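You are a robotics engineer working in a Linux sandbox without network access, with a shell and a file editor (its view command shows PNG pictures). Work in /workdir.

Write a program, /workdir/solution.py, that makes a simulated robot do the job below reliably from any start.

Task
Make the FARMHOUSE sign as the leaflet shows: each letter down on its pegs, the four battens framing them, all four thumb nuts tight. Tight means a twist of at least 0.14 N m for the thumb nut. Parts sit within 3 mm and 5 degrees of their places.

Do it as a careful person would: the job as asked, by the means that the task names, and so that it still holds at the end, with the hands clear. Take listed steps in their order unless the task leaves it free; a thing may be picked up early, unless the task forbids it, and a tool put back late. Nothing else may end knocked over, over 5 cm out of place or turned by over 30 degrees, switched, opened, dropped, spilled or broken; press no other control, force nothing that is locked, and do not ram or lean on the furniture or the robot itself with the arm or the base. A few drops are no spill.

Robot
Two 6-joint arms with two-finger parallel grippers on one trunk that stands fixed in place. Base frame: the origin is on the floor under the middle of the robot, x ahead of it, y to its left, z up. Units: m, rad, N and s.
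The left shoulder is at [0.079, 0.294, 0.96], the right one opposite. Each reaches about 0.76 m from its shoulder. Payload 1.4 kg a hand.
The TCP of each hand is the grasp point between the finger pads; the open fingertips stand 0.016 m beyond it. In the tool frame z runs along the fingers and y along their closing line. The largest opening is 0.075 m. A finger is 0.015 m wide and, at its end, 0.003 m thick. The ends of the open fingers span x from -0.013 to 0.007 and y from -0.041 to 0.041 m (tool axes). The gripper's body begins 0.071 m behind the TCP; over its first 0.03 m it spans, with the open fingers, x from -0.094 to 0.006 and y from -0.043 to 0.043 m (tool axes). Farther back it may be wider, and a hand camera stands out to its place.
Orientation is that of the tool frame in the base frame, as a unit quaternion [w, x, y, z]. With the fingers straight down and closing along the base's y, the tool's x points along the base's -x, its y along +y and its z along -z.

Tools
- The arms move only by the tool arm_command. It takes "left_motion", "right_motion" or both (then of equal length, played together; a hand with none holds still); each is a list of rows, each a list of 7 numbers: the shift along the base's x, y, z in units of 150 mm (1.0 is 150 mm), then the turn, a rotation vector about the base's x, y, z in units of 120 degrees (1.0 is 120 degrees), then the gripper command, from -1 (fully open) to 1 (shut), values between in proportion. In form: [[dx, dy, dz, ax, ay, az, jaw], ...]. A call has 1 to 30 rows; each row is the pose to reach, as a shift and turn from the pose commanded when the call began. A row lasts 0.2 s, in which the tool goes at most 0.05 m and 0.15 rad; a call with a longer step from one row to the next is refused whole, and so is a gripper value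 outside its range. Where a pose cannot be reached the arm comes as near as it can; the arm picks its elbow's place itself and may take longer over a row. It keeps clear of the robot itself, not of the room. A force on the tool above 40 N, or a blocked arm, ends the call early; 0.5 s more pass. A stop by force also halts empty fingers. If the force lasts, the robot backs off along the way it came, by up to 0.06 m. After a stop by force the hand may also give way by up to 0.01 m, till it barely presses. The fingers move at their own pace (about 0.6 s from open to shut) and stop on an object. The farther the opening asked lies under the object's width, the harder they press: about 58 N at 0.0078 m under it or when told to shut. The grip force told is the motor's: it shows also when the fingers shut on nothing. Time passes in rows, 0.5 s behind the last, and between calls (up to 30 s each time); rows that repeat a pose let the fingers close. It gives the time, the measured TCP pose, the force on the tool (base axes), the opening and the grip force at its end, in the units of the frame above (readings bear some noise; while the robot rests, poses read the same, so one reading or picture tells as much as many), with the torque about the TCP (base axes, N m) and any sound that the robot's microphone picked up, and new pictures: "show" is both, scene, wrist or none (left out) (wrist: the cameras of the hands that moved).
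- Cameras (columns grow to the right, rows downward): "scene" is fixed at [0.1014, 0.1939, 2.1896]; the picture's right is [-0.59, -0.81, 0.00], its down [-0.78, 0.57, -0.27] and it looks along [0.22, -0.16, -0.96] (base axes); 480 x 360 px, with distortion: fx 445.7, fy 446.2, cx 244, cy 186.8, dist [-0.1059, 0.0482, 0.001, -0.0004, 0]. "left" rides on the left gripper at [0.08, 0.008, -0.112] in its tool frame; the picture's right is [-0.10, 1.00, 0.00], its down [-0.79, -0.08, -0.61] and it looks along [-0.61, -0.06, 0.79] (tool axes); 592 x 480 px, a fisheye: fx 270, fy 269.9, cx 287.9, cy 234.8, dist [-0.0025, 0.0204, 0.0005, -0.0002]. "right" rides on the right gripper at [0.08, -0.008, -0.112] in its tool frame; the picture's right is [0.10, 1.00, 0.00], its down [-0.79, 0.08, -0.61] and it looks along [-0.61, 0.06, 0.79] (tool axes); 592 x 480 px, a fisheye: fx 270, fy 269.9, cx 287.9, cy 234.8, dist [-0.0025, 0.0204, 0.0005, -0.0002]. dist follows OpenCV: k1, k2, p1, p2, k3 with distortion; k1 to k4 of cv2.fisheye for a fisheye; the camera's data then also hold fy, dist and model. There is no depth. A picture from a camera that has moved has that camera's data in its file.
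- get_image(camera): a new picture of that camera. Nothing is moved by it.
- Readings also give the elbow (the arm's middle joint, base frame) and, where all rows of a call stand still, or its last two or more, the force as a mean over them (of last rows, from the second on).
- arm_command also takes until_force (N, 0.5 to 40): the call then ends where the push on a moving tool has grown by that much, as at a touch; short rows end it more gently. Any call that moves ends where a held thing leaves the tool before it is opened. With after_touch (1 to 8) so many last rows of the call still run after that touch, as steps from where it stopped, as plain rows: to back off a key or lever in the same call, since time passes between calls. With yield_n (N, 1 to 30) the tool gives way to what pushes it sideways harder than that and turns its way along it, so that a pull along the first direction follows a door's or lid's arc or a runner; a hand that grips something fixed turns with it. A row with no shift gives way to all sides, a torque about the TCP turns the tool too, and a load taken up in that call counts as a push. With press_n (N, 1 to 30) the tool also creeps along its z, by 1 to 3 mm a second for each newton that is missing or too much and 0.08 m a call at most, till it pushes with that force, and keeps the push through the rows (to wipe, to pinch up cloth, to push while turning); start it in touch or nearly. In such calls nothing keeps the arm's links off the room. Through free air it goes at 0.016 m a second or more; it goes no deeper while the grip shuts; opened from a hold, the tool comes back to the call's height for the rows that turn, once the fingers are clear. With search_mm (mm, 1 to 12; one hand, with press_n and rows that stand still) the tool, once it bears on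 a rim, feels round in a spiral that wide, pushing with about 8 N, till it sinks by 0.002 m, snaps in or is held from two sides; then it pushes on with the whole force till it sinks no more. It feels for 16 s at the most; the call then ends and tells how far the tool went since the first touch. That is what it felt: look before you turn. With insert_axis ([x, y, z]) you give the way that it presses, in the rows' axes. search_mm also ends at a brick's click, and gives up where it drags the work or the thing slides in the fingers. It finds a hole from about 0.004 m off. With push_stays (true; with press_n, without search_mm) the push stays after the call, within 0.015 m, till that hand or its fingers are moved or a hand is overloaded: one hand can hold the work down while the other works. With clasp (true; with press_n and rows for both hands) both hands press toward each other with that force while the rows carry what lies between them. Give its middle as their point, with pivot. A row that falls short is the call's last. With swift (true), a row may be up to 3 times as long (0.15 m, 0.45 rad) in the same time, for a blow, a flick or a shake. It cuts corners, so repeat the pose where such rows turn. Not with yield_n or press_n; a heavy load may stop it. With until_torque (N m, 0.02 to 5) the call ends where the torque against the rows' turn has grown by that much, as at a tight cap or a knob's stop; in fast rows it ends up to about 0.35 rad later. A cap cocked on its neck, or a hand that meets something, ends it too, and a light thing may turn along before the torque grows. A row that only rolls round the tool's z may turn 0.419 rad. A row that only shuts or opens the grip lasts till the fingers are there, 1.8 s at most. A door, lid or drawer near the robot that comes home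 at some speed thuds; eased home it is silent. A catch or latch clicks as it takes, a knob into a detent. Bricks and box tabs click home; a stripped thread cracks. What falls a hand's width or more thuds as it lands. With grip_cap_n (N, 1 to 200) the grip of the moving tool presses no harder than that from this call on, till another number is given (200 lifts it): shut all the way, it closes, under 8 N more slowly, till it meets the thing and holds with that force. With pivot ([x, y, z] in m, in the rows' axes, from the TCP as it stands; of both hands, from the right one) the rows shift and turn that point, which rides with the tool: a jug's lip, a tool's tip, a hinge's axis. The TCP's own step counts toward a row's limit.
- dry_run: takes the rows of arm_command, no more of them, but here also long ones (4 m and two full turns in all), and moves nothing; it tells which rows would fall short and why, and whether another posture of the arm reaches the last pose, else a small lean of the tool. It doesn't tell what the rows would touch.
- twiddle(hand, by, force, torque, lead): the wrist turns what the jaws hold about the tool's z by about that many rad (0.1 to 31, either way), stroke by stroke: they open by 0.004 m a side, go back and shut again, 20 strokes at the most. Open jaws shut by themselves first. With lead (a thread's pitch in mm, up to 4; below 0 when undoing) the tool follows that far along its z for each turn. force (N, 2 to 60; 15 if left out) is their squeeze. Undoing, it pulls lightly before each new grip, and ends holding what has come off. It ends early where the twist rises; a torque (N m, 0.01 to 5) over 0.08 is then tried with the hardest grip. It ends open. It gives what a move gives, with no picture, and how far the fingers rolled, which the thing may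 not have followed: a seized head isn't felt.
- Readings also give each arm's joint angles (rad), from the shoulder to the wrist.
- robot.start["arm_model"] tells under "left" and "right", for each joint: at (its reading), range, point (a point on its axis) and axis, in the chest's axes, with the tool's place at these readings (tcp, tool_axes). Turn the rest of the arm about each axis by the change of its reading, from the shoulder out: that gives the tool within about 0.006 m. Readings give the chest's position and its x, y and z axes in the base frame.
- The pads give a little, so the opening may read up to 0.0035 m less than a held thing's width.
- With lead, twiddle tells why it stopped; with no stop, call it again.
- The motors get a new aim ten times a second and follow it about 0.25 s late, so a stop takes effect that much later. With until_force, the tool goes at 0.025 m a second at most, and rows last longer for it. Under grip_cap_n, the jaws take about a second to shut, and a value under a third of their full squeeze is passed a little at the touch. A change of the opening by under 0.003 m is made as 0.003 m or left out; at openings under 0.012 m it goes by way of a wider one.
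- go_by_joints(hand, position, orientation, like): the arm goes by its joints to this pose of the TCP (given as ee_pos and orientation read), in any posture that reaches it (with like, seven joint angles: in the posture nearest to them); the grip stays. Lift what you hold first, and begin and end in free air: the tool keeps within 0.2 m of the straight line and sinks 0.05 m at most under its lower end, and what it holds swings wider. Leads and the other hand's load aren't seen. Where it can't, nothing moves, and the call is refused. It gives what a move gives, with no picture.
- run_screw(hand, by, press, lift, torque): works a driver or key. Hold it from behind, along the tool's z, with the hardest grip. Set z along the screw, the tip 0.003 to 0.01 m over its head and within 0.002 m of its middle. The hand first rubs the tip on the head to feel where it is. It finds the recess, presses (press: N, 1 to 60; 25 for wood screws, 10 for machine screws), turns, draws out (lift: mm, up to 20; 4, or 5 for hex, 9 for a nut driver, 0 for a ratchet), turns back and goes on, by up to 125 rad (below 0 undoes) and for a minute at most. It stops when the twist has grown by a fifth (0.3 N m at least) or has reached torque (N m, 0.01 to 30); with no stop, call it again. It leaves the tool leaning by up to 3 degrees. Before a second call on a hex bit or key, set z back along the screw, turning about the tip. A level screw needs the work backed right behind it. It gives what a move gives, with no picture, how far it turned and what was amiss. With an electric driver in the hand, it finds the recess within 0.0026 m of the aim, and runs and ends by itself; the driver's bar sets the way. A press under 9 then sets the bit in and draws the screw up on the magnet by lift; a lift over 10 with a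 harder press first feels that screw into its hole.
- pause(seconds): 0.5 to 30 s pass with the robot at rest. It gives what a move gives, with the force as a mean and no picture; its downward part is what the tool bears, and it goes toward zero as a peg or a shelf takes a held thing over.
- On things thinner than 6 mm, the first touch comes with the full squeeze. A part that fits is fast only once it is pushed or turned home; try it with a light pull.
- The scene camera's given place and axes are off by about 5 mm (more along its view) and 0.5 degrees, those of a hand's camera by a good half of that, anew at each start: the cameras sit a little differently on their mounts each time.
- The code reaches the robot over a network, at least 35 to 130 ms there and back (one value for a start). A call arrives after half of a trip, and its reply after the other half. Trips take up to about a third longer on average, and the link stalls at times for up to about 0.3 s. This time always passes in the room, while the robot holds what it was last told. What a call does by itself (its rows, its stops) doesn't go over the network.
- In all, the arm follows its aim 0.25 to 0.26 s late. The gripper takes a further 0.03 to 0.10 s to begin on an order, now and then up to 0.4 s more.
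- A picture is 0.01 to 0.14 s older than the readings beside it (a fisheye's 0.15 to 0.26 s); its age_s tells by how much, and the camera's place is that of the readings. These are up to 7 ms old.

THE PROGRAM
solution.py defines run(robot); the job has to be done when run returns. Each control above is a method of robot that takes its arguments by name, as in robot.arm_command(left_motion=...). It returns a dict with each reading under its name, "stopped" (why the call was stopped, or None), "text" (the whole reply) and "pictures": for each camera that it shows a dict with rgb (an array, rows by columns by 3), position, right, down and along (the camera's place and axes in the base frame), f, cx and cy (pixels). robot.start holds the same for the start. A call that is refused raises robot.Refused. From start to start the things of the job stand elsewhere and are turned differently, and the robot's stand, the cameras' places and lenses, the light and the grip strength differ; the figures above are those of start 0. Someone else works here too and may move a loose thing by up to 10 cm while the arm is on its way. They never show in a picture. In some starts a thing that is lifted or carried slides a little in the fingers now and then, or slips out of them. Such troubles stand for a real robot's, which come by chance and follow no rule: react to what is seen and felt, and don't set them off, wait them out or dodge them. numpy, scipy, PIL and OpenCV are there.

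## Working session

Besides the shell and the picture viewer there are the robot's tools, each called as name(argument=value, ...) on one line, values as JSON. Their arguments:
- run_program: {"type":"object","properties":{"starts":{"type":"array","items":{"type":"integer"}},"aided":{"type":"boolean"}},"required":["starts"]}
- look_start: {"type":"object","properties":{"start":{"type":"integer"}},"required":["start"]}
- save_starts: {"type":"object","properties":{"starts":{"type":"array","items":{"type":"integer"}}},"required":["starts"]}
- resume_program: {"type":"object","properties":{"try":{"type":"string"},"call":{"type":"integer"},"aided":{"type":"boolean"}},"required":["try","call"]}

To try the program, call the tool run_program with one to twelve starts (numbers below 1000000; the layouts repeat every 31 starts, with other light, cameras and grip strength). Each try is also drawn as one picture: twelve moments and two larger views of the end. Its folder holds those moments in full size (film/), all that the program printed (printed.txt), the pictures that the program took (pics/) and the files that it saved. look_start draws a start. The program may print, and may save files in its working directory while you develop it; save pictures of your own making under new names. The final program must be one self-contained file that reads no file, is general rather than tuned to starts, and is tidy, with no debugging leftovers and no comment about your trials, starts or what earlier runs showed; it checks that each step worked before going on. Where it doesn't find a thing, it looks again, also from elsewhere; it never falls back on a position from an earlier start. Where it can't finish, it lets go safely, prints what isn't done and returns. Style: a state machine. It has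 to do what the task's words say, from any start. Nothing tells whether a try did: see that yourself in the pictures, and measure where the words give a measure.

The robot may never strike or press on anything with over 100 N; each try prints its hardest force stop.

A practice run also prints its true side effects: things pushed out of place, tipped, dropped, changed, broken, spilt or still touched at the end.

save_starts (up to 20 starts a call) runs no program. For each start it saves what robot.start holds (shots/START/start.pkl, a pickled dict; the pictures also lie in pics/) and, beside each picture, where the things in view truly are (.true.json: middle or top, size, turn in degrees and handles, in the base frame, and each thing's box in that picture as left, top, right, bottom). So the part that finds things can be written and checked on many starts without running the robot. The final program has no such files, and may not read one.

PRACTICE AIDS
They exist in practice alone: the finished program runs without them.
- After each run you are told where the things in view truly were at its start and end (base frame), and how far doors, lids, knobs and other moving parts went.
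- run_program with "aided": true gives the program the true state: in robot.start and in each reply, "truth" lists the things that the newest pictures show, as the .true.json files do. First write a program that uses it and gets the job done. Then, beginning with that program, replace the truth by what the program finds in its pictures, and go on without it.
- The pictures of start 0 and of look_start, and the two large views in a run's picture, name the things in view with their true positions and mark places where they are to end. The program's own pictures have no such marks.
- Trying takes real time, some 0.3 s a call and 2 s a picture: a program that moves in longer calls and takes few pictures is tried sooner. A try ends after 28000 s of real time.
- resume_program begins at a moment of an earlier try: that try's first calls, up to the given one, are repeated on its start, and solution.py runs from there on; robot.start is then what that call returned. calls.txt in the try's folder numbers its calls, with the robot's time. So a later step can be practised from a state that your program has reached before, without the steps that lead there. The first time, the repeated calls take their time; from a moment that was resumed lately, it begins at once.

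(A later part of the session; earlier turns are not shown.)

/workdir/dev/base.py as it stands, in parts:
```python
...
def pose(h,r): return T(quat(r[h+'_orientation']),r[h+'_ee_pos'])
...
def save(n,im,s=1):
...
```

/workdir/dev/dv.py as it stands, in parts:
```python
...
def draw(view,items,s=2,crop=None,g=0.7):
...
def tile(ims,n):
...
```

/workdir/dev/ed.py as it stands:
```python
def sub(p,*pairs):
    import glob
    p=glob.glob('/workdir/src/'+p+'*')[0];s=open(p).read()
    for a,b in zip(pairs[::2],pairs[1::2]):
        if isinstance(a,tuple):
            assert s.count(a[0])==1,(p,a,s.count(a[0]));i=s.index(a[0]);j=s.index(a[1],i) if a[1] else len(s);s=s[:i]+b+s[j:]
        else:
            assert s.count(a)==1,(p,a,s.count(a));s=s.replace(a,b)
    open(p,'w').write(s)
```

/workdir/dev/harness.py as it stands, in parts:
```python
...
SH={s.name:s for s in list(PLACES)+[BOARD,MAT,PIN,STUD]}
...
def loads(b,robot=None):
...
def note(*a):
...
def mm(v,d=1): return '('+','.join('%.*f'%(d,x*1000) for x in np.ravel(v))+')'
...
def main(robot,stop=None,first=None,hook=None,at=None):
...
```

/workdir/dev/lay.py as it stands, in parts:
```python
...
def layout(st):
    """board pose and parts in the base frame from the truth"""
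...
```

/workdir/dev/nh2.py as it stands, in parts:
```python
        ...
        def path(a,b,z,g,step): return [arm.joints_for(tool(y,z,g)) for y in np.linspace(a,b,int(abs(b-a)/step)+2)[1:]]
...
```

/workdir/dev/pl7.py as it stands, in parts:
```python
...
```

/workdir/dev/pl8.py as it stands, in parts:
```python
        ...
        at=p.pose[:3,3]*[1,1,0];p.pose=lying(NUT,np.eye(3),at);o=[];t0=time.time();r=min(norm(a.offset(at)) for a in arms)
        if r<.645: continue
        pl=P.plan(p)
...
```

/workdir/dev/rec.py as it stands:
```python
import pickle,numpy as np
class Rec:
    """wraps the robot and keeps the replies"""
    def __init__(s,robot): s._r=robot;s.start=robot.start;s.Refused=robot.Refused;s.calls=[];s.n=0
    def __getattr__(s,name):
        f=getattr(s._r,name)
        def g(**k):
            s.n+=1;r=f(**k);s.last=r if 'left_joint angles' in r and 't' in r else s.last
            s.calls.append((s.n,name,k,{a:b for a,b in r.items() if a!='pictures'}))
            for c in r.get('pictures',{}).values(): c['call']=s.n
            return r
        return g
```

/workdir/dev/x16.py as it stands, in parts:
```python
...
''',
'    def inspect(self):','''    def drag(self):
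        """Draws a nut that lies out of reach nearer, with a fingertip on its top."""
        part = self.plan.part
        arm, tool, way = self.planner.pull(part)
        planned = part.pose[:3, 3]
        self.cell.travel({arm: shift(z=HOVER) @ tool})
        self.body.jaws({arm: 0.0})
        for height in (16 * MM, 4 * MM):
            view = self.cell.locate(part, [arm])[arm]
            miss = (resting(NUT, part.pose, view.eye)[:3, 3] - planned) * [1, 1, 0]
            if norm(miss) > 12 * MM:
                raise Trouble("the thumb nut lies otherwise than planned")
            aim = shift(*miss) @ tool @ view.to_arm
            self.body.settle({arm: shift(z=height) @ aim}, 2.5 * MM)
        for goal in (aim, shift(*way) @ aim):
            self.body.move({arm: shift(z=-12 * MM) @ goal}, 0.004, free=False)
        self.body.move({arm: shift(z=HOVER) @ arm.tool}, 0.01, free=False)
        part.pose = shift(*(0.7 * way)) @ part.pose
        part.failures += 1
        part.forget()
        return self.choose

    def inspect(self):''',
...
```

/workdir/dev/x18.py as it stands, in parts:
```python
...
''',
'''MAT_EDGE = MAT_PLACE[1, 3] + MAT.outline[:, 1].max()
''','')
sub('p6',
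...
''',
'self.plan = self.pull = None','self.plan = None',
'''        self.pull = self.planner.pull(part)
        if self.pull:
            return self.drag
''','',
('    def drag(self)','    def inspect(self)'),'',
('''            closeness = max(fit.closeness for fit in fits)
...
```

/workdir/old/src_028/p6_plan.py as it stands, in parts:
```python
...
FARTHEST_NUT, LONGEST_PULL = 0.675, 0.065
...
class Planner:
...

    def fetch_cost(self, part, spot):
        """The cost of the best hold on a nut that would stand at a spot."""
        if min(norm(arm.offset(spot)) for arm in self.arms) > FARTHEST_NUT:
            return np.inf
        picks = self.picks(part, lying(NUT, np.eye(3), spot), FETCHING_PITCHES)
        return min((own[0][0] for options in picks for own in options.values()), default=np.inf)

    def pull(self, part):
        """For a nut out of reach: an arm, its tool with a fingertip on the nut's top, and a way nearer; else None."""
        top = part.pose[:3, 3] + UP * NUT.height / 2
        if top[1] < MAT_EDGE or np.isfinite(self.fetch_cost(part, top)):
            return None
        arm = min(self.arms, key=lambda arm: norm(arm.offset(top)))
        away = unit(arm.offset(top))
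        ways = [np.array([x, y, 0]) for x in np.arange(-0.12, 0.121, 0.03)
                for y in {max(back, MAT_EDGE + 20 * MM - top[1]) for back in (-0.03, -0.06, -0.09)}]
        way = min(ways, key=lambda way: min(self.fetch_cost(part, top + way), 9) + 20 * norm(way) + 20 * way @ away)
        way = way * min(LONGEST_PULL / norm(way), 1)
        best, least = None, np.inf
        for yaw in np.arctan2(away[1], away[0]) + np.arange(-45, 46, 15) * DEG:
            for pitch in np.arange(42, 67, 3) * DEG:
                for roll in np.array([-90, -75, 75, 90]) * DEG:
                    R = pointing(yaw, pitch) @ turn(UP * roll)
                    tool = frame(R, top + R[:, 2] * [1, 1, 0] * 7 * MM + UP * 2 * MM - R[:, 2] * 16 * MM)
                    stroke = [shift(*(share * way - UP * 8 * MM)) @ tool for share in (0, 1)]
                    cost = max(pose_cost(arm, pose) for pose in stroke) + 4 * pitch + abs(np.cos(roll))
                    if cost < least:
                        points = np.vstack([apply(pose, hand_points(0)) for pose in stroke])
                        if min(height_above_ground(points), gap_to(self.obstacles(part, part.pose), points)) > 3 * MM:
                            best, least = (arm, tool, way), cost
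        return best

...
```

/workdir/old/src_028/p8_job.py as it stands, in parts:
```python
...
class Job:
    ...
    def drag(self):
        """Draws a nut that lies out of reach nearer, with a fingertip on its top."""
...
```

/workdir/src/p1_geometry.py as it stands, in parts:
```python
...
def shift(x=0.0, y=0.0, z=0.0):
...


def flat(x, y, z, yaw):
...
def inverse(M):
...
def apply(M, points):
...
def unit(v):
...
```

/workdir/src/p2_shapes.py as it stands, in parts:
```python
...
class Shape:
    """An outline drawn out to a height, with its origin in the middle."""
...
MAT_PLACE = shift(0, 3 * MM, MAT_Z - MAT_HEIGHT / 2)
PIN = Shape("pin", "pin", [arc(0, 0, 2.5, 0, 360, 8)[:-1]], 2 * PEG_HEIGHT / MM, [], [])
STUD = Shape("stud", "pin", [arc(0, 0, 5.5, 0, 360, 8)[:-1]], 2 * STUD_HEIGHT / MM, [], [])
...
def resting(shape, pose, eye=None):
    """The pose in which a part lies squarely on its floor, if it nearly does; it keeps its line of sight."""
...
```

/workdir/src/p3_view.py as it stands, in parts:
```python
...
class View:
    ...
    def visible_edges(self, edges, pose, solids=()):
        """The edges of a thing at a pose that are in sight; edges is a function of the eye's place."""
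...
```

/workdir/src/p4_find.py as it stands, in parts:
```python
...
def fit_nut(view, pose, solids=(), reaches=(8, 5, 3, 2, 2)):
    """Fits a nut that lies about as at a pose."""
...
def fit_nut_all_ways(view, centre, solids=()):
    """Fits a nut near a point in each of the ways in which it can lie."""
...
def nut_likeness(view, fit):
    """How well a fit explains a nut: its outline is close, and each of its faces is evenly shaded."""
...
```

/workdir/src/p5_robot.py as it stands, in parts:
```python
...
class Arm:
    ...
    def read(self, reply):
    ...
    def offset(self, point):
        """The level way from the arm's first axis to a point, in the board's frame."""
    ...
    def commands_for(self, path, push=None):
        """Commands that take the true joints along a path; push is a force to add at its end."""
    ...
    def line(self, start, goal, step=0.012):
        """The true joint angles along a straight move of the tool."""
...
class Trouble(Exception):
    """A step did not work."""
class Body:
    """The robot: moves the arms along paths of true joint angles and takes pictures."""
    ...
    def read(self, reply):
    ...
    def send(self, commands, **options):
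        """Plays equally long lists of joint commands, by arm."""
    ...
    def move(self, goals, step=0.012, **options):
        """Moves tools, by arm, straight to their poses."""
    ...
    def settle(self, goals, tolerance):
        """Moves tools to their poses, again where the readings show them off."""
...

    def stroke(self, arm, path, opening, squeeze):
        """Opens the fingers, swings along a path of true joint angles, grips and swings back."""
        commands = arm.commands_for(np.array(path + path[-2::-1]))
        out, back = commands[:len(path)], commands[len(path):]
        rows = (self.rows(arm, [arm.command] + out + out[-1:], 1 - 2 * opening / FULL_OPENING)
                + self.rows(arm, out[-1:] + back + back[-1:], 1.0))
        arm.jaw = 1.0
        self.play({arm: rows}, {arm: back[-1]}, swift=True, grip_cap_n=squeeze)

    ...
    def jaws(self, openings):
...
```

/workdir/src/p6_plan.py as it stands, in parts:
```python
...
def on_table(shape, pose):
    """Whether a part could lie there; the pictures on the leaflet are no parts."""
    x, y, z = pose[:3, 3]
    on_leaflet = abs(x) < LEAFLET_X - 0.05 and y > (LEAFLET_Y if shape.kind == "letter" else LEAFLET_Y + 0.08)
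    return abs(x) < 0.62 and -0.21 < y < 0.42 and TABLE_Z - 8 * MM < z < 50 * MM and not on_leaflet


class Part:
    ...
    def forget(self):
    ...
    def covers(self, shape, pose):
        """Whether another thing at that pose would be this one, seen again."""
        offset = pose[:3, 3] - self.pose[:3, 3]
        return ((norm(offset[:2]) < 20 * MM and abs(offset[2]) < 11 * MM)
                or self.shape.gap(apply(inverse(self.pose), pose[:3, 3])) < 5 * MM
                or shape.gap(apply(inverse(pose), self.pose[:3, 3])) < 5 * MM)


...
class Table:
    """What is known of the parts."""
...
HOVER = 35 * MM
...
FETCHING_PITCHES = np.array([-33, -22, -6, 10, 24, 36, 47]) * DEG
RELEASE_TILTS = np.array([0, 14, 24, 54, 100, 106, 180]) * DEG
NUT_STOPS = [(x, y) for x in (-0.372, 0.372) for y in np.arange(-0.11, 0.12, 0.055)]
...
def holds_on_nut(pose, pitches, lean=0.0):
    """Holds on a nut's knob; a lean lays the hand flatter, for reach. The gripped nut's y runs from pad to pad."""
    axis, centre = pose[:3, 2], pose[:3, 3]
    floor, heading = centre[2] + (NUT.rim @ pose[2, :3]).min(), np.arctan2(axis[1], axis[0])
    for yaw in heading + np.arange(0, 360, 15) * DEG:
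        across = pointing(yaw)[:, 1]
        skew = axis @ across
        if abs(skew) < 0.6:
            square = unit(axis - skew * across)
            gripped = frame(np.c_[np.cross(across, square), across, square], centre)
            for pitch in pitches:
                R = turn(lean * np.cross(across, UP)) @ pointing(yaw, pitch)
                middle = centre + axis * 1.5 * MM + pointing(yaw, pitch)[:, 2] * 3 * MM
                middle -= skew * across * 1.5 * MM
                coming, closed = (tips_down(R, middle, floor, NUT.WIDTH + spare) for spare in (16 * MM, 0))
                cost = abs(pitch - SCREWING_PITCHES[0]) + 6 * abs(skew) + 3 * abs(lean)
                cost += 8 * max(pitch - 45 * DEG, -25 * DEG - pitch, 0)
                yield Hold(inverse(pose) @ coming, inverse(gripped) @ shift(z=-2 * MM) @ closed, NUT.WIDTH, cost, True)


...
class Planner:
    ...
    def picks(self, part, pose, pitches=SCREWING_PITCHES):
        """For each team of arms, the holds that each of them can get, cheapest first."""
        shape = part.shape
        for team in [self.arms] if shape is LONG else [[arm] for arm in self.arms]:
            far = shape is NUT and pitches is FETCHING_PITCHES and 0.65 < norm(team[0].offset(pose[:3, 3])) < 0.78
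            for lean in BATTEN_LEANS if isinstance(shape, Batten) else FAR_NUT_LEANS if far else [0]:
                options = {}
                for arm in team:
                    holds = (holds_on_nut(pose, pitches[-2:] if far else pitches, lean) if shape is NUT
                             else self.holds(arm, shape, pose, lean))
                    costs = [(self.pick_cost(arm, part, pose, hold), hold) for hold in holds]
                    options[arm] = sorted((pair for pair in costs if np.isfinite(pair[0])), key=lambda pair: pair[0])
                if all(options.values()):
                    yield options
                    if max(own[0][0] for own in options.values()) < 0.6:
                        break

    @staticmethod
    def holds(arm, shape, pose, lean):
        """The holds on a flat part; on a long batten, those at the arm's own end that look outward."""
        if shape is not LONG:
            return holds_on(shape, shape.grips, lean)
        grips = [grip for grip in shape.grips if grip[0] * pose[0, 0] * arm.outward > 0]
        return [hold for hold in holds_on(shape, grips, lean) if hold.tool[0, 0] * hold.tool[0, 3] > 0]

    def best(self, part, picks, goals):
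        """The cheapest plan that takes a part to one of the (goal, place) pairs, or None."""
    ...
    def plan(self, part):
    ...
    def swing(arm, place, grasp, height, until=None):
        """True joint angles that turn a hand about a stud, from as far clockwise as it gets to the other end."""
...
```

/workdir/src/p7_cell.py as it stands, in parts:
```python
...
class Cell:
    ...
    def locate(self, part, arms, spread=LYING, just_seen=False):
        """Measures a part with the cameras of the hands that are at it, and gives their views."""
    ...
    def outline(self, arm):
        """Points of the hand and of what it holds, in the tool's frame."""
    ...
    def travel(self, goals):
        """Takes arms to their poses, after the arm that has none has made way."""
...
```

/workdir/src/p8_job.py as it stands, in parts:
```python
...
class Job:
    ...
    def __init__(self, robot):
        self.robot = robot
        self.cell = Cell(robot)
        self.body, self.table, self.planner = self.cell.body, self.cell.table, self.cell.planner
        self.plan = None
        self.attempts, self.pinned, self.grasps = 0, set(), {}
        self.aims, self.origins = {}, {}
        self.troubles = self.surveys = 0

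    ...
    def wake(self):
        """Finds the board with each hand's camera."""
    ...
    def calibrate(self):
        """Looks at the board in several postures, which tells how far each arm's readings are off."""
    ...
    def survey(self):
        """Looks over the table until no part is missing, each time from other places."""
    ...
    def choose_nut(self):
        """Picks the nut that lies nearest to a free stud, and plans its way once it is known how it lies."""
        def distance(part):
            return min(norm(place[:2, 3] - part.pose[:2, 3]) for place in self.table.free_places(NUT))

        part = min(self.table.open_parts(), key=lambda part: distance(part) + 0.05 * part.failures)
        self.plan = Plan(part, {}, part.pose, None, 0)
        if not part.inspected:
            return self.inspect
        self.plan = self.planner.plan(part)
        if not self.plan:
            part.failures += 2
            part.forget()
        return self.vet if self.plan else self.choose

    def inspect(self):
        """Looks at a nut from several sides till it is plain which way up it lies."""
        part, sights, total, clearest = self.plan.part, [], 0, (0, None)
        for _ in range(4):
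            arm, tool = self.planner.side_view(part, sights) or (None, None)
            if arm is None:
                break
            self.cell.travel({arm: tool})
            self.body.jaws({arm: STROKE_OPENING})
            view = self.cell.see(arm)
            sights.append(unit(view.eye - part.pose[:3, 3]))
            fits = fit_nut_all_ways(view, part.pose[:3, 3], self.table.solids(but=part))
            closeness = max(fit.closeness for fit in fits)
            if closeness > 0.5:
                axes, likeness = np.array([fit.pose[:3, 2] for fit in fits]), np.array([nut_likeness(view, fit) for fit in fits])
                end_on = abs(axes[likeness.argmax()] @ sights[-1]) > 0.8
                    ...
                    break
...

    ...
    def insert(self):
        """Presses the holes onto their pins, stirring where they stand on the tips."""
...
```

```bash
cd /workdir/dev; cat > x19.py <<'E'
from ed import sub
old=open('/workdir/old/src_028/p6_plan.py').read()
pull=old[old.index('    def fetch_cost('):old.index('    @staticmethod\n    def swing(')]
pull=pull.replace('''"""For a nut out of reach: an arm, its tool with a fingertip on the nut's top, and a way nearer; else None."""''','''"""For a nut out of reach: an arm, its tool with a finger hooked over the nut, and a way nearer; else None."""''')
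pull=pull.replace('top + R[:, 2] * [1, 1, 0] * 7 * MM + UP * 2 * MM - R[:, 2] * 16 * MM','top + unit(R[:, 2] * [1, 1, 0]) * 17 * MM - R[:, 2] * 16 * MM')
pull=pull.replace('UP * 8 * MM','UP * 3 * MM').replace('+ 4 * pitch + abs(np.cos(roll))','+ 6 * pitch + abs(np.cos(roll))\n                    cost += 3 * norm(unit(R[:, 2] * [1, 1, 0]) + unit(way))')
sub('p6','    @staticmethod\n    def swing(',pull+'    @staticmethod\n    def swing(',
'RELEASE_TILTS = ','FARTHEST_NUT, LONGEST_PULL = 0.73, 0.075\nRELEASE_TILTS = ',
'''            far = shape is NUT and pitches is FETCHING_PITCHES and 0.65''','''            far = shape is NUT and part.failures > 3 and pitches is FETCHING_PITCHES and 0.65''',
'''                middle -= skew * across * 1.5 * MM
''','''                middle -= (skew * 1.5 * MM + np.tan(lean) * 6 * MM) * across
''')
sub('p2','PIN = Shape("pin"','MAT_EDGE = MAT_PLACE[1, 3] + MAT.outline[:, 1].max()\nPIN = Shape("pin"')
sub('p5','''    def stroke(self, arm, path''','''    def draw(self, arm, way, push):
        """Pushes with a tool, and moves it along a way while it keeps pushing."""
        strain = arm.strain(np.r_[push, 0, 0, 0])
        pressing = [arm.command + share * strain for share in (0.33, 0.67, 1, 1)]
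        commands = arm.commands_for(np.array(arm.line(arm.tool, shift(*way) @ arm.tool, 0.005)))
        self.send({arm: pressing + [command + strain for command in commands + commands[-1:]]})

    def stroke(self, arm, path''')
sub('p8','        self.plan = None\n','        self.plan = self.pull = None\n',
'''        if not part.inspected:
''','''        self.pull = self.planner.pull(part)
        if self.pull:
            return self.drag
        if not part.inspected:
''',
'    def inspect(self)','''    def drag(self):
        """Draws a nut that lies out of reach nearer, with a finger hooked over its far edge."""
        part = self.plan.part
        arm, tool, way = self.pull
        planned = part.pose[:3, 3]
        self.cell.travel({arm: shift(z=HOVER) @ tool})
        self.body.jaws({arm: 0.0})
        view = self.cell.locate(part, [arm])[arm]
        miss = (resting(NUT, part.pose, view.eye)[:3, 3] - planned) * [1, 1, 0]
        if norm(miss) > 12 * MM:
            raise Trouble("the thumb nut lies otherwise than planned")
        aim = shift(*miss) @ tool @ view.to_arm
        self.body.settle({arm: shift(z=12 * MM) @ aim}, 3 * MM)
        self.body.move({arm: shift(z=-2 * MM) @ aim}, 0.004, free=False)
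        self.body.draw(arm, way, -3 * UP)
        self.body.move({arm: shift(z=HOVER + 10 * MM) @ arm.tool}, 0.01, free=False)
        part.pose = shift(*(0.7 * way)) @ part.pose
        part.failures += 1
        part.forget()
        return self.choose

    def inspect(self)''')
E
python3 x19.py; cat > ln2.py <<'E'
from pl1 import *
from harness import mm
for lean in (35,-35,45):
  h=list(holds_on_nut(flat(0,0,.009,0),[47*DEG],lean*DEG))[0]
  for nm,T,o in(('open',flat(0,0,.009,0)@h.coming,.037),('closed',flat(0,0,.009,0)@h.tool,.021)):
    print(lean,nm,[mm(apply(T,[6.5e-3,s*o/2,16e-3])) for s in(1,-1)])
E
python3 ln2.py; (python3 pl7.py 2 5 8 9 13 & python3 pl7.py 16 21 23 27 17 ; wait) | sort -k4;  sed -i 's/if r<.645: continue/if r<.68: continue\n        p.failures=4/' pl8.py; python3 pl8.py 5 9 23 13 | grep -v swing
```

```text
35 open ['(2.1,16.0,24.5)', '(2.1,-14.3,3.2)']
35 closed ['(2.1,9.5,13.3)', '(2.1,-7.7,1.2)']
-35 open ['(2.1,14.3,3.2)', '(2.1,-16.0,24.5)']
-35 closed ['(2.1,7.7,1.2)', '(2.1,-9.5,13.3)']
45 open ['(2.1,13.3,29.7)', '(2.1,-12.8,3.5)']
45 closed ['(2.1,7.7,16.4)', '(2.1,-7.2,1.5)']
8 x0.47 (-306,233) r0.660 l2 p47/47(-372,-110) t0 1s
17 x0.47 (232,275) r0.670 r3 p47/47(372,-110) t0 1s
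27 x0.47 (-38,217) r0.671 PULL r p51 yaw127 elbow-0.49 w(74,-15) | r4 p47/47(372,-110) t0 2s
23 x0.52 (291,226) r0.672 r3 p47/47(372,-110) t0 1s
21 x0.42 (254,320) r0.682 PULL r p51 yaw90 elbow-0.62 w(0,-60) | r1 p47/47(372,-55) t0 4s
5 x0.51 (-369,223) r0.688 PULL l p48 yaw82 elbow-0.68 w(0,-30) | l2 p47/47(-372,-110) t0 2s
16 x0.48 (-305,259) r0.695 PULL l p51 yaw99 elbow-0.68 w(0,-66) | l1 p47/47(-372,-55) t0 3s
8 x0.47 (278,280) r0.700 PULL r p57 yaw110 elbow-0.71 w(24,-71) | r1 p47/47(372,-110) t0 4s
2 x0.41 (-270,338) r0.702 PULL l p54 yaw65 elbow-0.68 w(-24,-71) | l1 p47/47(-372,0) t0 4s
13 x0.46 (290,301) r0.710 PULL r p60 yaw77 elbow-0.75 w(-30,-60) | r2 p47/47(-372,-110) t0 3s
5 x0.51 (313,270) r0.715 PULL r p60 yaw91 elbow-0.81 w(0,-75) | r1 p47/47(372,-110) t0 3s
9 x0.51 (-308,272) r0.719 PULL l p60 yaw103 elbow-0.76 w(0,-75) | l1 p47/47(-372,-110) t0 3s
23 x0.52 (-238,260) r0.729 PULL l p60 yaw72 elbow-0.90 w(-50,-56) | PULL l p48 yaw61 elbow-0.63 w(-30,-11) | l2 p47/47(-372,-110) t0 4s
r0.688 5 (-369,223) l3.3 p52/52 lean25 elbow-0.74 (-372,-110) t0 1s
r0.715 5 (313,270) r6.2 p56/56 lean35 elbow-0.88 (372,-55) t0 1s
r0.719 9 (-308,272) l6.9 p55/55 lean-45 elbow-0.83 (-372,-110) t0 1s
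r0.729 23 (-238,260) l8.1 p61/50 lean45 elbow-0.83 (-372,-55) t14 1s
r0.710 13 (290,301) r5.5 p56/56 lean-35 elbow-0.80 (-372,-110) t0 1s
```

```bash
cd /workdir; python3 - <<'E'
import sys;sys.path.insert(0,'dev')
from lay import *
B,T=layout(14)
for t in T:
    if 'nut' in t['name']: print(t['name'],apply(inverse(B),t['centre']),t['tilt'])
E
cut -c1-170 runs/028_start14*/trace.txt | sed -n '/^choose/,$p' | grep -v "^choose\|^vet" | head -90
```

```text
thumb nut [-0.3737  0.2359 -0.009 ] 0
thumb nut [ 0.349   0.0738 -0.001 ] 0
thumb nut [-0.4744  0.1537 -0.009 ] 180
inspect 48 t104 rt182 
  see 52 r 0.88/271 (0.1,-0.8,-0.7) o37.0
    ways a68 (235,91,1) c0.48 -0.18 0.00@60 -0.12@20 -0.05@340 -0.28
  see 56 r 0.93/261 (-0.2,1.0,1.1) o37.0
    ways a67 (235,91,1) c0.30 -0.13 -0.29@80 -0.22@280 -0.24@260 0.00
!! Lost the thumb nut does not show where it should be 56
PRINT inspect: the thumb nut does not show where it should be
recover 56 t123 rt212 
let_go 56 t123 rt212 
seek 57 t125 rt215 
  see 59 r 0.94/761 (0.3,-1.2,0.8) o37.0
inspect 59 t129 rt221 
  see 62 r 0.90/54 (0.4,-0.6,-0.1) o37.0
    ways a65 (359,71,-1) c0.85 -0.05 -0.13@220 -0.13@220 -0.03@220 0.00
  see 65 r 0.92/71 (-0.1,0.2,0.7) o37.0
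    ways a67 (359,71,-1) c0.83 -0.06 -0.09@40 -0.14@220 -0.10@220 0.00
  see 68 r 0.95/71 (-1.2,0.3,0.5) o37.0
    ways a66 (359,71,-1) c0.85 -0.18 -0.17@40 -0.16@220 -0.11@220 0.00
approach 72 t145 rt258 thumb nut stop cost10.9 at(360,70,-1) yaw-180 tilt180 right w21 o37 p36 l0 to(372,0,2) tilt122
  see 75 r 0.97/60 (0.5,0.2,0.4) o37.0
    fit thumb nut none
!! Lost the thumb nut does not show where it should be 75
PRINT approach: the thumb nut does not show where it should be
recover 75 t153 rt266 
let_go 75 t153 rt266 
seek 76 t155 rt268 
  see 78 r 0.87/599 (0.2,-0.5,1.1) o37.0
inspect 78 t159 rt276 
approach 82 t159 rt278 thumb nut  cost0.0 at(351,65,14) yaw-0 tilt0 right w21 o37 p10 l0
  see 85 r 0.95/83 (-1.1,-0.3,0.7) o37.0
    fit thumb nut 1.00/61 (0.5,0.8,-1.4) tilt0.3
  see 87 r 0.93/71 (-0.3,-0.5,-0.1) o37.0
    fit thumb nut 0.95/57 (0.6,1.1,-1.8) tilt0.4
grip 88 t169 rt294 
carry 91 t174 rt309 
  see 92 r 0.96/78 (0.2,-0.8,0.4) o20.1
    fit thumb nut 1.00/20 (4.8,2.5,0.1) tilt0.7
align 93 t179 rt323 
  see 94 r 0.96/211 (0.4,-0.2,-0.2) o20.1
    fit thumb nut 1.00/20 (0.4,0.3,18.8) tilt0.1
  see 96 r 0.95/204 (-0.2,0.1,-0.6) o20.1
    fit thumb nut 1.00/19 (-1.8,4.5,13.6) tilt0.3
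  see 98 r 0.90/173 (0.0,-0.3,-0.8) o20.1
    fit thumb nut 0.94/17 (-0.3,1.5,13.4) tilt0.8
engage 98 t182 rt337 
    move 99 (0.9,0.1,1.1) F[-4.2, 0.0, 8.7]
  see 100 r 0.94/163 (-0.8,-0.0,-0.4) o20.1
    fit thumb nut 1.00/19 (-0.2,-0.5,11.3) tilt1.5
retry 100 t184 rt351 
align 101 t186 rt355 
  see 102 r 0.95/213 (-0.6,-0.3,-0.5) o20.1
    fit thumb nut 1.00/21 (-1.7,1.7,18.2) tilt0.3
  see 104 r 0.92/181 (-0.4,0.8,-0.4) o20.1
    fit thumb nut 0.95/20 (0.6,3.1,13.2) tilt0.1
  see 106 r 0.92/183 (0.2,-0.2,-0.5) o20.1
    fit thumb nut 0.95/20 (0.2,1.1,13.2) tilt0.6
engage 106 t189 rt370 
    move 107 (1.0,-0.5,-1.0) F[-1.6, 0.1, 4.9]
  see 108 r 0.91/160 (-0.6,-0.6,-0.5) o20.1
    fit thumb nut 1.00/21 (0.2,-1.9,8.8) tilt1.4
retry 108 t191 rt382 
align 109 t193 rt387 
  see 110 r 0.91/191 (-0.1,-0.1,-0.8) o20.1
    fit thumb nut 1.00/19 (0.7,-2.5,19.2) tilt0.2
  see 112 r 0.93/186 (0.3,0.1,-0.2) o20.1
    fit thumb nut 0.95/19 (0.8,1.7,14.2) tilt0.1
engage 112 t195 rt395 
    move 113 (0.0,0.7,1.0) F[-0.8, -0.9, 8.4]
  see 114 r 0.91/163 (0.1,0.3,-0.4) o20.1
    fit thumb nut 1.00/20 (0.4,0.1,10.8) tilt0.7
retry 114 t197 rt406 
align 115 t199 rt411 
  see 116 r 0.94/189 (0.0,0.6,-0.0) o20.1
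    fit thumb nut 0.95/19 (-0.6,-0.4,17.1) tilt0.3
  see 118 r 0.90/178 (0.2,0.4,0.0) o20.1
    fit thumb nut 0.90/18 (0.7,3.8,13.3) tilt0.2
engage 118 t200 rt422 
    move 119 (-0.4,1.3,0.8) F[-1.7, -0.3, 6.7]
  see 120 r 0.94/172 (0.5,-0.5,-0.8) o20.1
    fit thumb nut 1.00/20 (0.4,2.1,10.0) tilt0.5
retry 120 t203 rt432 
align 121 t204 rt437 
  see 122 r 0.94/204 (-0.1,-0.1,-0.2) o20.1
    fit thumb nut 1.00/20 (-0.0,-0.5,19.2) tilt0.1
  see 124 r 0.94/202 (-0.1,0.3,-0.7) o20.1
    fit thumb nut 0.95/19 (-1.5,4.4,13.1) tilt0.3
  see 126 r 0.97/196 (-0.2,-0.3,-0.4) o20.1
    fit thumb nut 0.95/19 (-1.3,1.9,13.4) tilt0.5
engage 126 t208 rt451 
    move 127 (-0.5,0.1,0.2) F[-2.0, 0.8, 6.2]
```

```bash
cd /workdir/dev; cat show.py; python3 show.py 028_start14 "at=(0.355,0.07,0.0)" "size=(380,380)" s=5 cols=4 59 62 65 68 75 78 85 87
```

```text
from dv import *
from harness import SH,mm
def load(run):
    d=sorted(glob.glob('/workdir/runs/'+run+'*'))[0];L,C=pickle.load(open(d+'/log.pkl','rb'));return d,{e['n']:e for e in L},{c[0]:c for c in C}
def view(run,n,cache={}):
    if run not in cache:
        d,L,C=load(run);fs=sorted(f for f in glob.glob(d+'/pics/*.png') if not os.path.basename(f).startswith('000'));fs.sort(key=lambda f:int(os.path.basename(f).split('_')[0]))
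        ns=[k for k,c in sorted(C.items()) if c[1]=='get_image'];cache[run]=(d,L,dict(zip(ns,fs[-len(ns):])))
    d,L,F=cache[run];e=L[n];c=loadpic(F[n]);v=View(c,e['tool'],e['mount'],e['opening'],np.ones(3) if e['gains'] is None else e['gains']);return v,e
import os
def overlay(run,n,s=3,size=(480,400),at=(0,0,0.0),dots=True,g=0.7):
    v,e=view(run,n);it=[]
    for name,p0,p in e['fits'][-1:] if dots==1 else e['fits'] if dots else []:
        sh=SH[name];P=p if p is not None else p0
        ed=v.visible_edges(sh.close_edges,P);it.append((apply(P,ed[:,:3]),(0,255,0) if p is not None else (255,0,0)))
    im=draw(v,it,s,(apply(v.tool,np.array(at)),size) if size else None,g);cv2.putText(im,str(n),(5,20),0,.7,(255,255,0),2);return im
if __name__=='__main__':
    ims=[];s=3;size=(480,400);dots=1;run=None;at=(0,0,0.);cols=4;g=.7
    for a in sys.argv[1:]:
        if '=' in a: exec(a)
        elif '_' in a: run=a
        else: ims.append(overlay(run,int(a),s,size,at,dots,g))
    save('o',tile(ims,min(cols,len(ims))))
```

View /workdir/v/o.png

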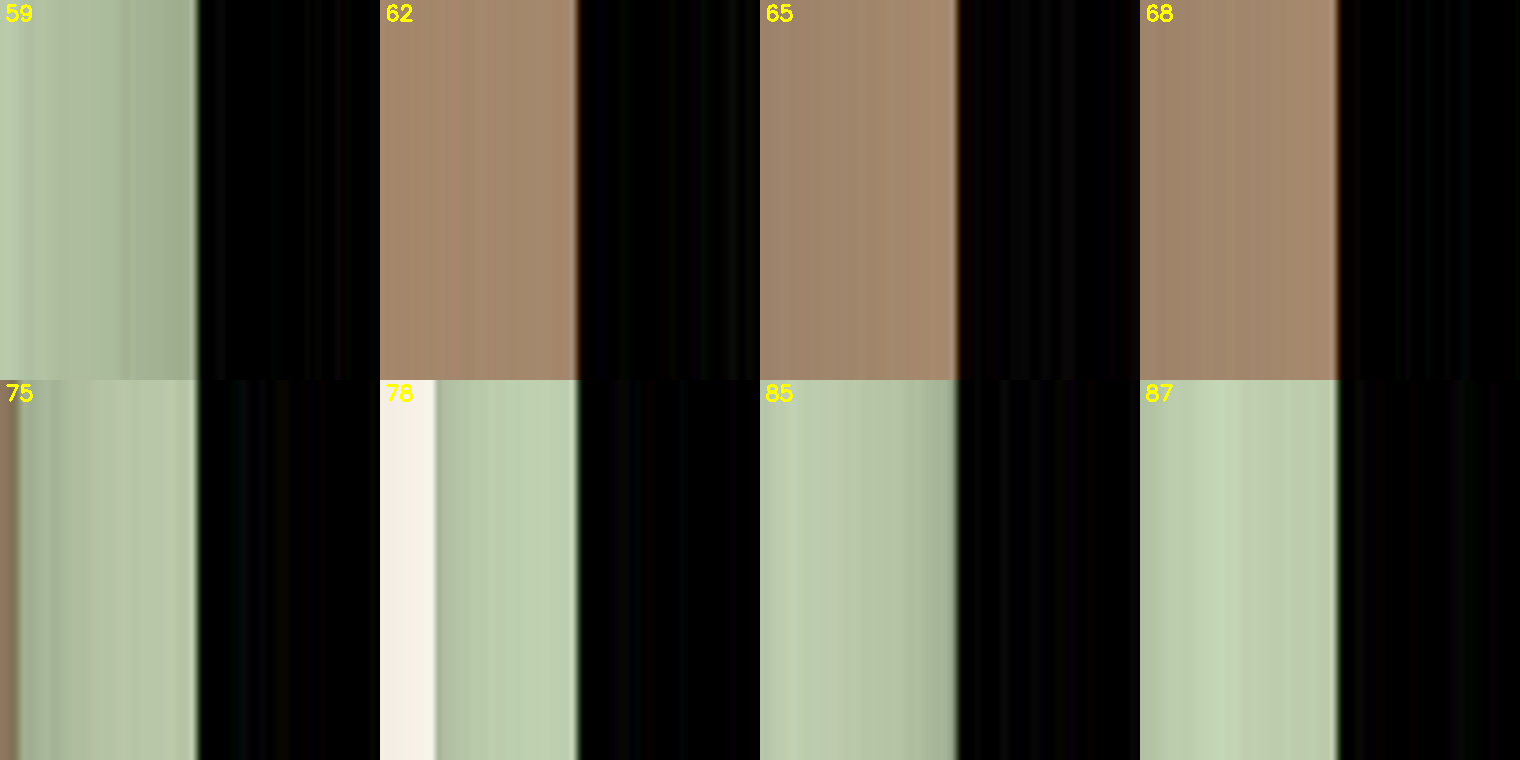

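```bash
cd /workdir/dev; cat > s14.py <<'E'
from show import *
ims=[]
for n in (59,62,65,68,75,78,85,87):
    v,e=view('028_start14',n);P=flat(.359,.071,-.001,0)
    ed=v.visible_edges(NUT.edges,P)
    im=draw(v,[(apply(P,ed[:,:3]),(0,255,0))],4,(P[:3,3],(380,380)),.5);cv2.putText(im,'%d %s'%(n,mm(v.eye,0)),(5,20),0,.6,(255,255,0),2);ims.append(im)
save('o',tile(ims,4))
E
python3 s14.py
```

```text
(no output)
```

View /workdir/v/o.png

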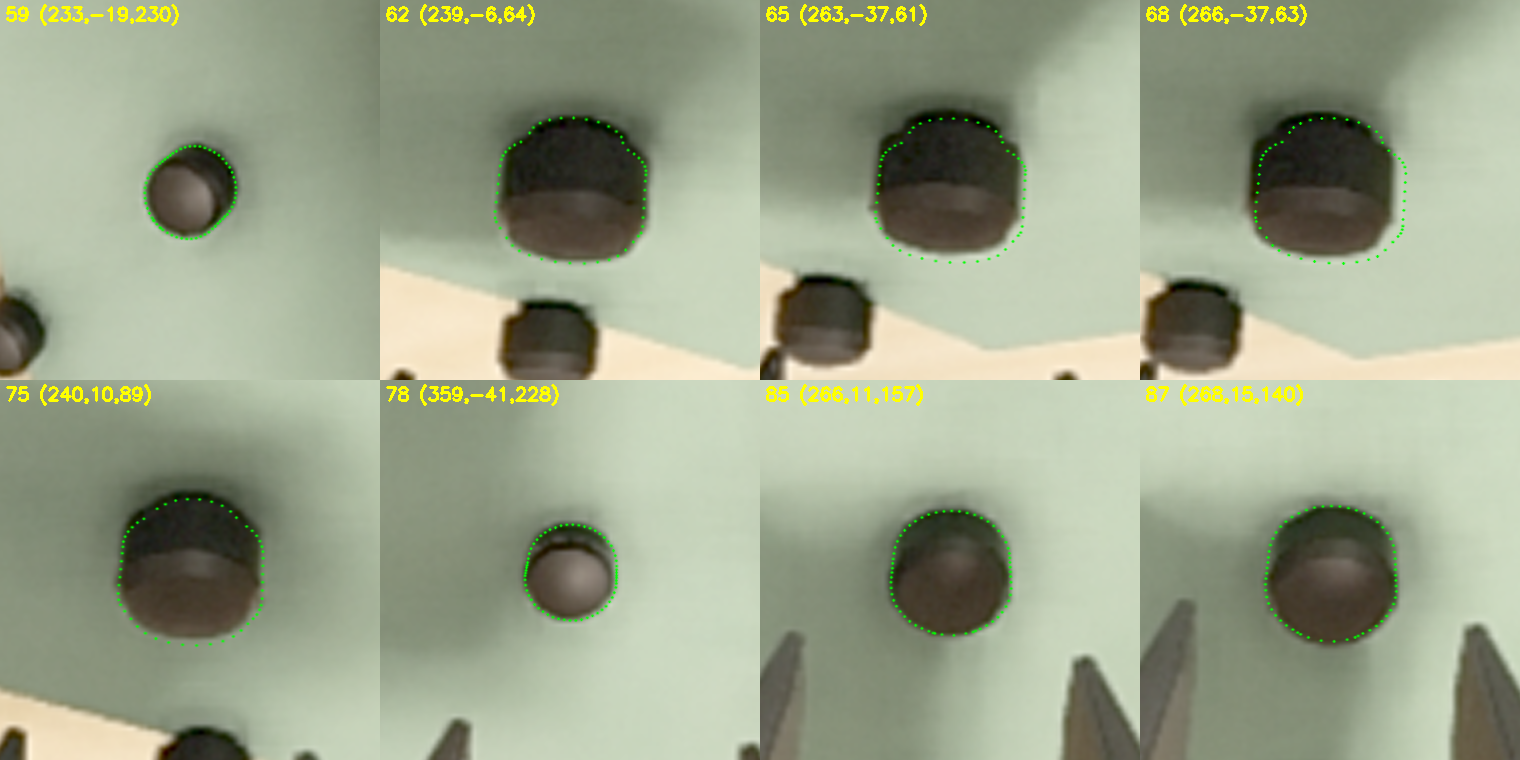

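```bash
cd /workdir/dev; cat > s14b.py <<'E'
from show import *
ims=[]
for n in (62,65,68,75):
    v,e=view('028_start14',n);P=flat(.359,.071,-.001,0)
    sol=[(SH[a],b) for a,b in e['solids'] if not(a=='thumb nut' and norm(b[:3,3]-P[:3,3])<.01)]
    print(n,[(s.name[:5],mm(b[:3,3],0)) for s,b in sol if norm(b[:3,3]-P[:3,3])<.15])
    fits=fit_nut_all_ways(v,P[:3,3],sol);lk=np.array([nut_likeness(v,f) for f in fits])
    f0=fit_nut(v,P,sol)
    for f in (f0,fits[0],fits[-1]):
        print('  ',mm(f.pose[:3,3]),'%.2f/%d c%.2f l%.2f'%(f.share,f.count,f.closeness,nut_likeness(v,f)))
        ed=v.visible_edges(NUT.edges,f.pose,sol)
        im=draw(v,[(apply(f.pose,ed[:,:3]),(0,255,0))],4,(P[:3,3],(300,300)),.5);ims.append(im)
save('o',tile(ims,6))
E
python3 s14b.py
```

```text
62 [('thumb', '(351,65,14)'), ('thumb', '(427,112,-1)')]
   (357.5,70.6,-0.7) 1.00/26 c0.76 l1.53
   (356.9,70.2,-0.4) 1.00/27 c0.77 l1.53
   (357.9,70.9,-0.3) 1.00/22 c0.82 l1.58
65 [('thumb', '(351,65,14)'), ('thumb', '(427,112,-1)')]
   (358.0,69.0,-1.6) 0.97/30 c0.80 l1.55
   (358.3,69.4,-1.9) 0.97/30 c0.80 l1.55
   (359.1,70.2,-1.8) 0.92/24 c0.83 l1.61
68 [('thumb', '(351,65,14)'), ('thumb', '(427,112,-1)')]
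   (359.4,69.2,-1.6) 1.00/32 c0.73 l1.46
   (359.7,69.5,-2.0) 1.00/32 c0.73 l1.45
   (360.3,70.1,-1.6) 0.96/26 c0.86 l1.64
75 [('thumb', '(351,65,14)'), ('thumb', '(427,112,-1)')]
   (357.2,69.9,-1.2) 1.00/15 c0.85 l1.52
   (357.3,69.9,-1.3) 1.00/15 c0.85 l1.52
   (358.3,70.4,-1.3) 1.00/17 c0.91 l1.58
```

View /workdir/v/o.png

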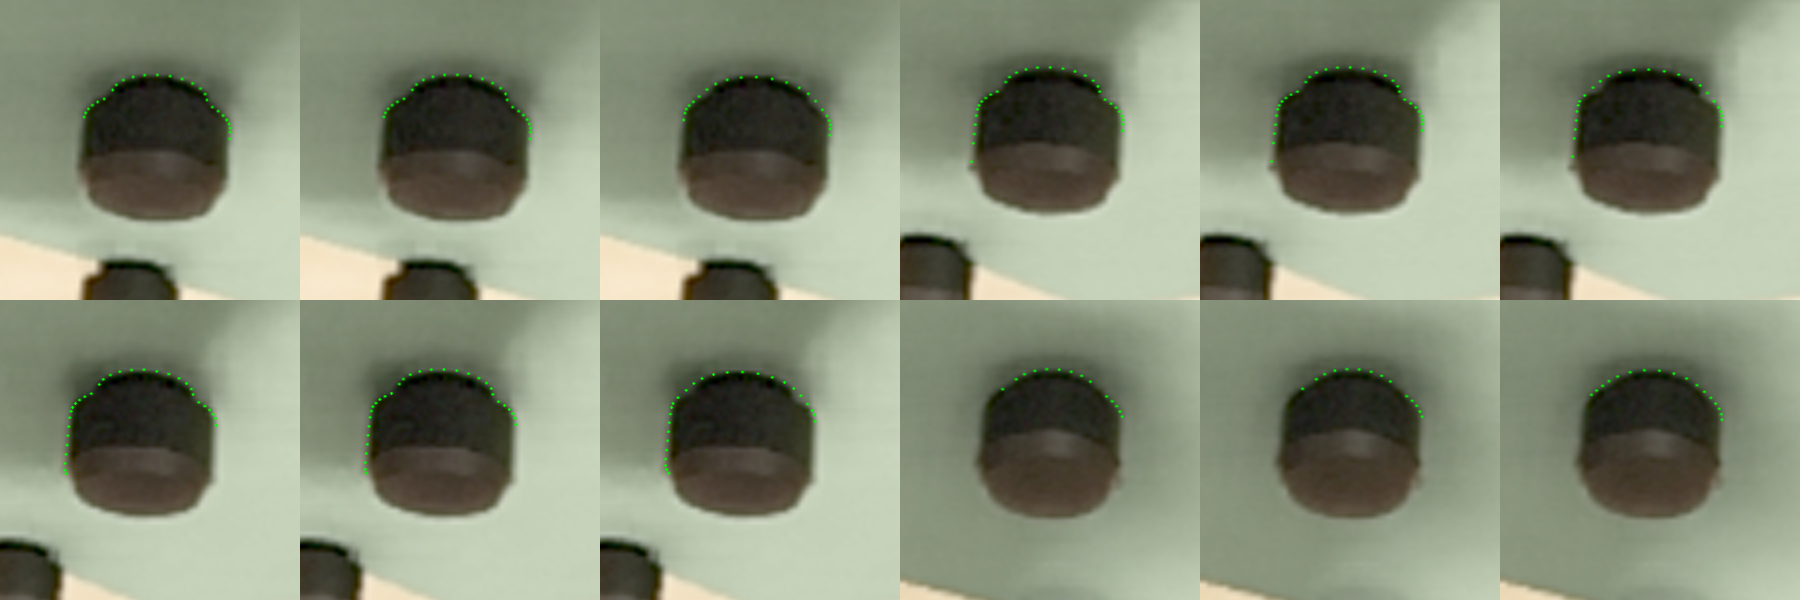

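```bash
cd /workdir/dev; cat > x20.py <<'E'
from ed import sub
sub('p6',
'''    return abs(x) < 0.62 and -0.21 < y < 0.42 and TABLE_Z - 8 * MM < z < 50 * MM and not on_leaflet
''','''    highest = 50 * MM if abs(x) < 0.33 and abs(y) < 0.1 else 10 * MM
    return abs(x) < 0.62 and -0.21 < y < 0.42 and TABLE_Z - 8 * MM < z < highest and not on_leaflet
''',
'''(norm(offset[:2]) < 20 * MM and abs(offset[2]) < 11 * MM)''','''(norm(offset[:2]) < 20 * MM and (abs(offset[2]) < 11 * MM or shape is self.shape))''')
E
python3 x20.py; cat > nh6.py <<'E'
from dv import *
import dv
from harness import note,mm
def hook(job,R):
    job.wake();job.calibrate()
    def op(s):
        ps=[p for p in s.parts if p.shape is NUT and p.place is None and p.failures<9]
        far=[p for p in ps if p.pose is not None and min(norm(a.offset(p.pose[:3,3])) for a in job.cell.arms)>.655]
        if sys._getframe(1).f_code.co_name=='choose_nut':
            note('  nuts',*['%s r%.3f f%d'%(mm(p.pose[:3,3],0),min(norm(a.offset(p.pose[:3,3])) for a in job.cell.arms),p.failures) for p in ps])
            return far or ps
        return ps
    Table.open_parts=op
    d0=Body.draw
    def draw(s,arm,way,push):
        a=arm.tool;d0(s,arm,way,push);note('    drew',R.n,mm(way),mm(arm.tool[:3,3]-a[:3,3]),R.last[arm.side+'_force'])
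    Body.draw=draw
    job.survey()
    dv.LOOSE_TURNS=0.5
    def tighten(s): return None
    Job.tighten=tighten
    job.run(job.choose)
E
cat > ../solution.py <<'E'
import sys,time
sys.path.insert(0,'/workdir/dev')
import harness,nh6
T0=time.time()
def run(robot): harness.main(robot,stop=lambda j,n: n=='choose' and time.time()-T0>1900,hook=nh6.hook)
E
python3 -m pyflakes <(cat ../src/p*.py) 2>&1 | head; python3 -c "import harness,nh6"; ls ../old
```

```text
python3.13: No module named pyflakes
src_015
src_021
src_022
src_027
src_028
src_a
```

```bash
cd /workdir/dev; cat > lint.py <<'E'
import ast,glob,builtins,symtable,re,collections
src=''.join(open(f).read()+'\n' for f in sorted(glob.glob('/workdir/src/p[0-9]*.py')))
top=symtable.symtable(src,'x','exec');G={s.get_name() for s in top.get_symbols() if s.is_assigned() or s.is_imported() or s.is_namespace()}
def walk(t):
    for s in t.get_symbols():
        if s.is_referenced() and s.is_global() and s.get_name() not in G and not hasattr(builtins,s.get_name()): print('undefined',s.get_name(),'in',t.get_name())
    for c in t.get_children(): walk(c)
walk(top)
T=ast.parse(src);loads=collections.Counter();stores=set()
for n in ast.walk(T):
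    if isinstance(n,ast.Name) and isinstance(n.ctx,ast.Load): loads[n.id]+=1
    if isinstance(n,ast.Attribute):
        if isinstance(n.ctx,ast.Load): loads[n.attr]+=1
        else: stores.add(n.attr)
    if isinstance(n,ast.FunctionDef): stores.add(n.name)
print('unused',sorted(x for x in G|stores if not loads[x] and not x.startswith('__')))
cls={a.attr for a in ast.walk(T) if isinstance(a,ast.Attribute) and isinstance(a.value,ast.Name) and a.value.id in('self','arm','part','cell','plan','view','hold','fit','shape','NUT')}
cv={t.id for c in ast.walk(T) if isinstance(c,ast.ClassDef) for a in c.body if isinstance(a,ast.Assign) for t in ast.walk(a.targets[0]) if isinstance(t,ast.Name)}
print('unknown attrs',cls-stores-cv)
print('long',[(i+1,len(l)) for i,l in enumerate(src.split('\n')) if len(l)>130])
E
python3 lint.py; sed -n '/def inspect/,/def vet/p' ../src/p8_job.py
```

```text
unused []
unknown attrs set()
long [(1580, 136)]
    def inspect(self):
        """Looks at a nut from several sides till it is plain which way up it lies."""
        part, sights, total, clearest = self.plan.part, [], 0, (0, None)
        for _ in range(4):
            arm, tool = self.planner.side_view(part, sights) or (None, None)
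            if arm is None:
                break
            self.cell.travel({arm: tool})
            self.body.jaws({arm: STROKE_OPENING})
            view = self.cell.see(arm)
            sights.append(unit(view.eye - part.pose[:3, 3]))
            fits = fit_nut_all_ways(view, part.pose[:3, 3], self.table.solids(but=part))
            closeness = max(fit.closeness for fit in fits)
            if closeness > 0.5:
                axes, likeness = np.array([fit.pose[:3, 2] for fit in fits]), np.array([nut_likeness(view, fit) for fit in fits])
                end_on = abs(axes[likeness.argmax()] @ sights[-1]) > 0.8
                weight = ramp(closeness, 0.5, 0.75) ** 2 * (0.1 if end_on else 1)
                total = total + weight * (likeness + 0.08 * axes @ part.laid_axis)
                clearest = max(clearest, (weight, fits), key=lambda pair: pair[0])
                if total.max() > total[axes @ axes[total.argmax()] < np.cos(45 * DEG)].max() + 0.15:
                    break
            elif not clearest[1] and len(sights) > 1:
                raise Lost(part)
        if clearest[1]:
            part.pose = resting(NUT, clearest[1][total.argmax()].pose)
        part.inspected = True
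        return self.choose

    def vet(self):
```

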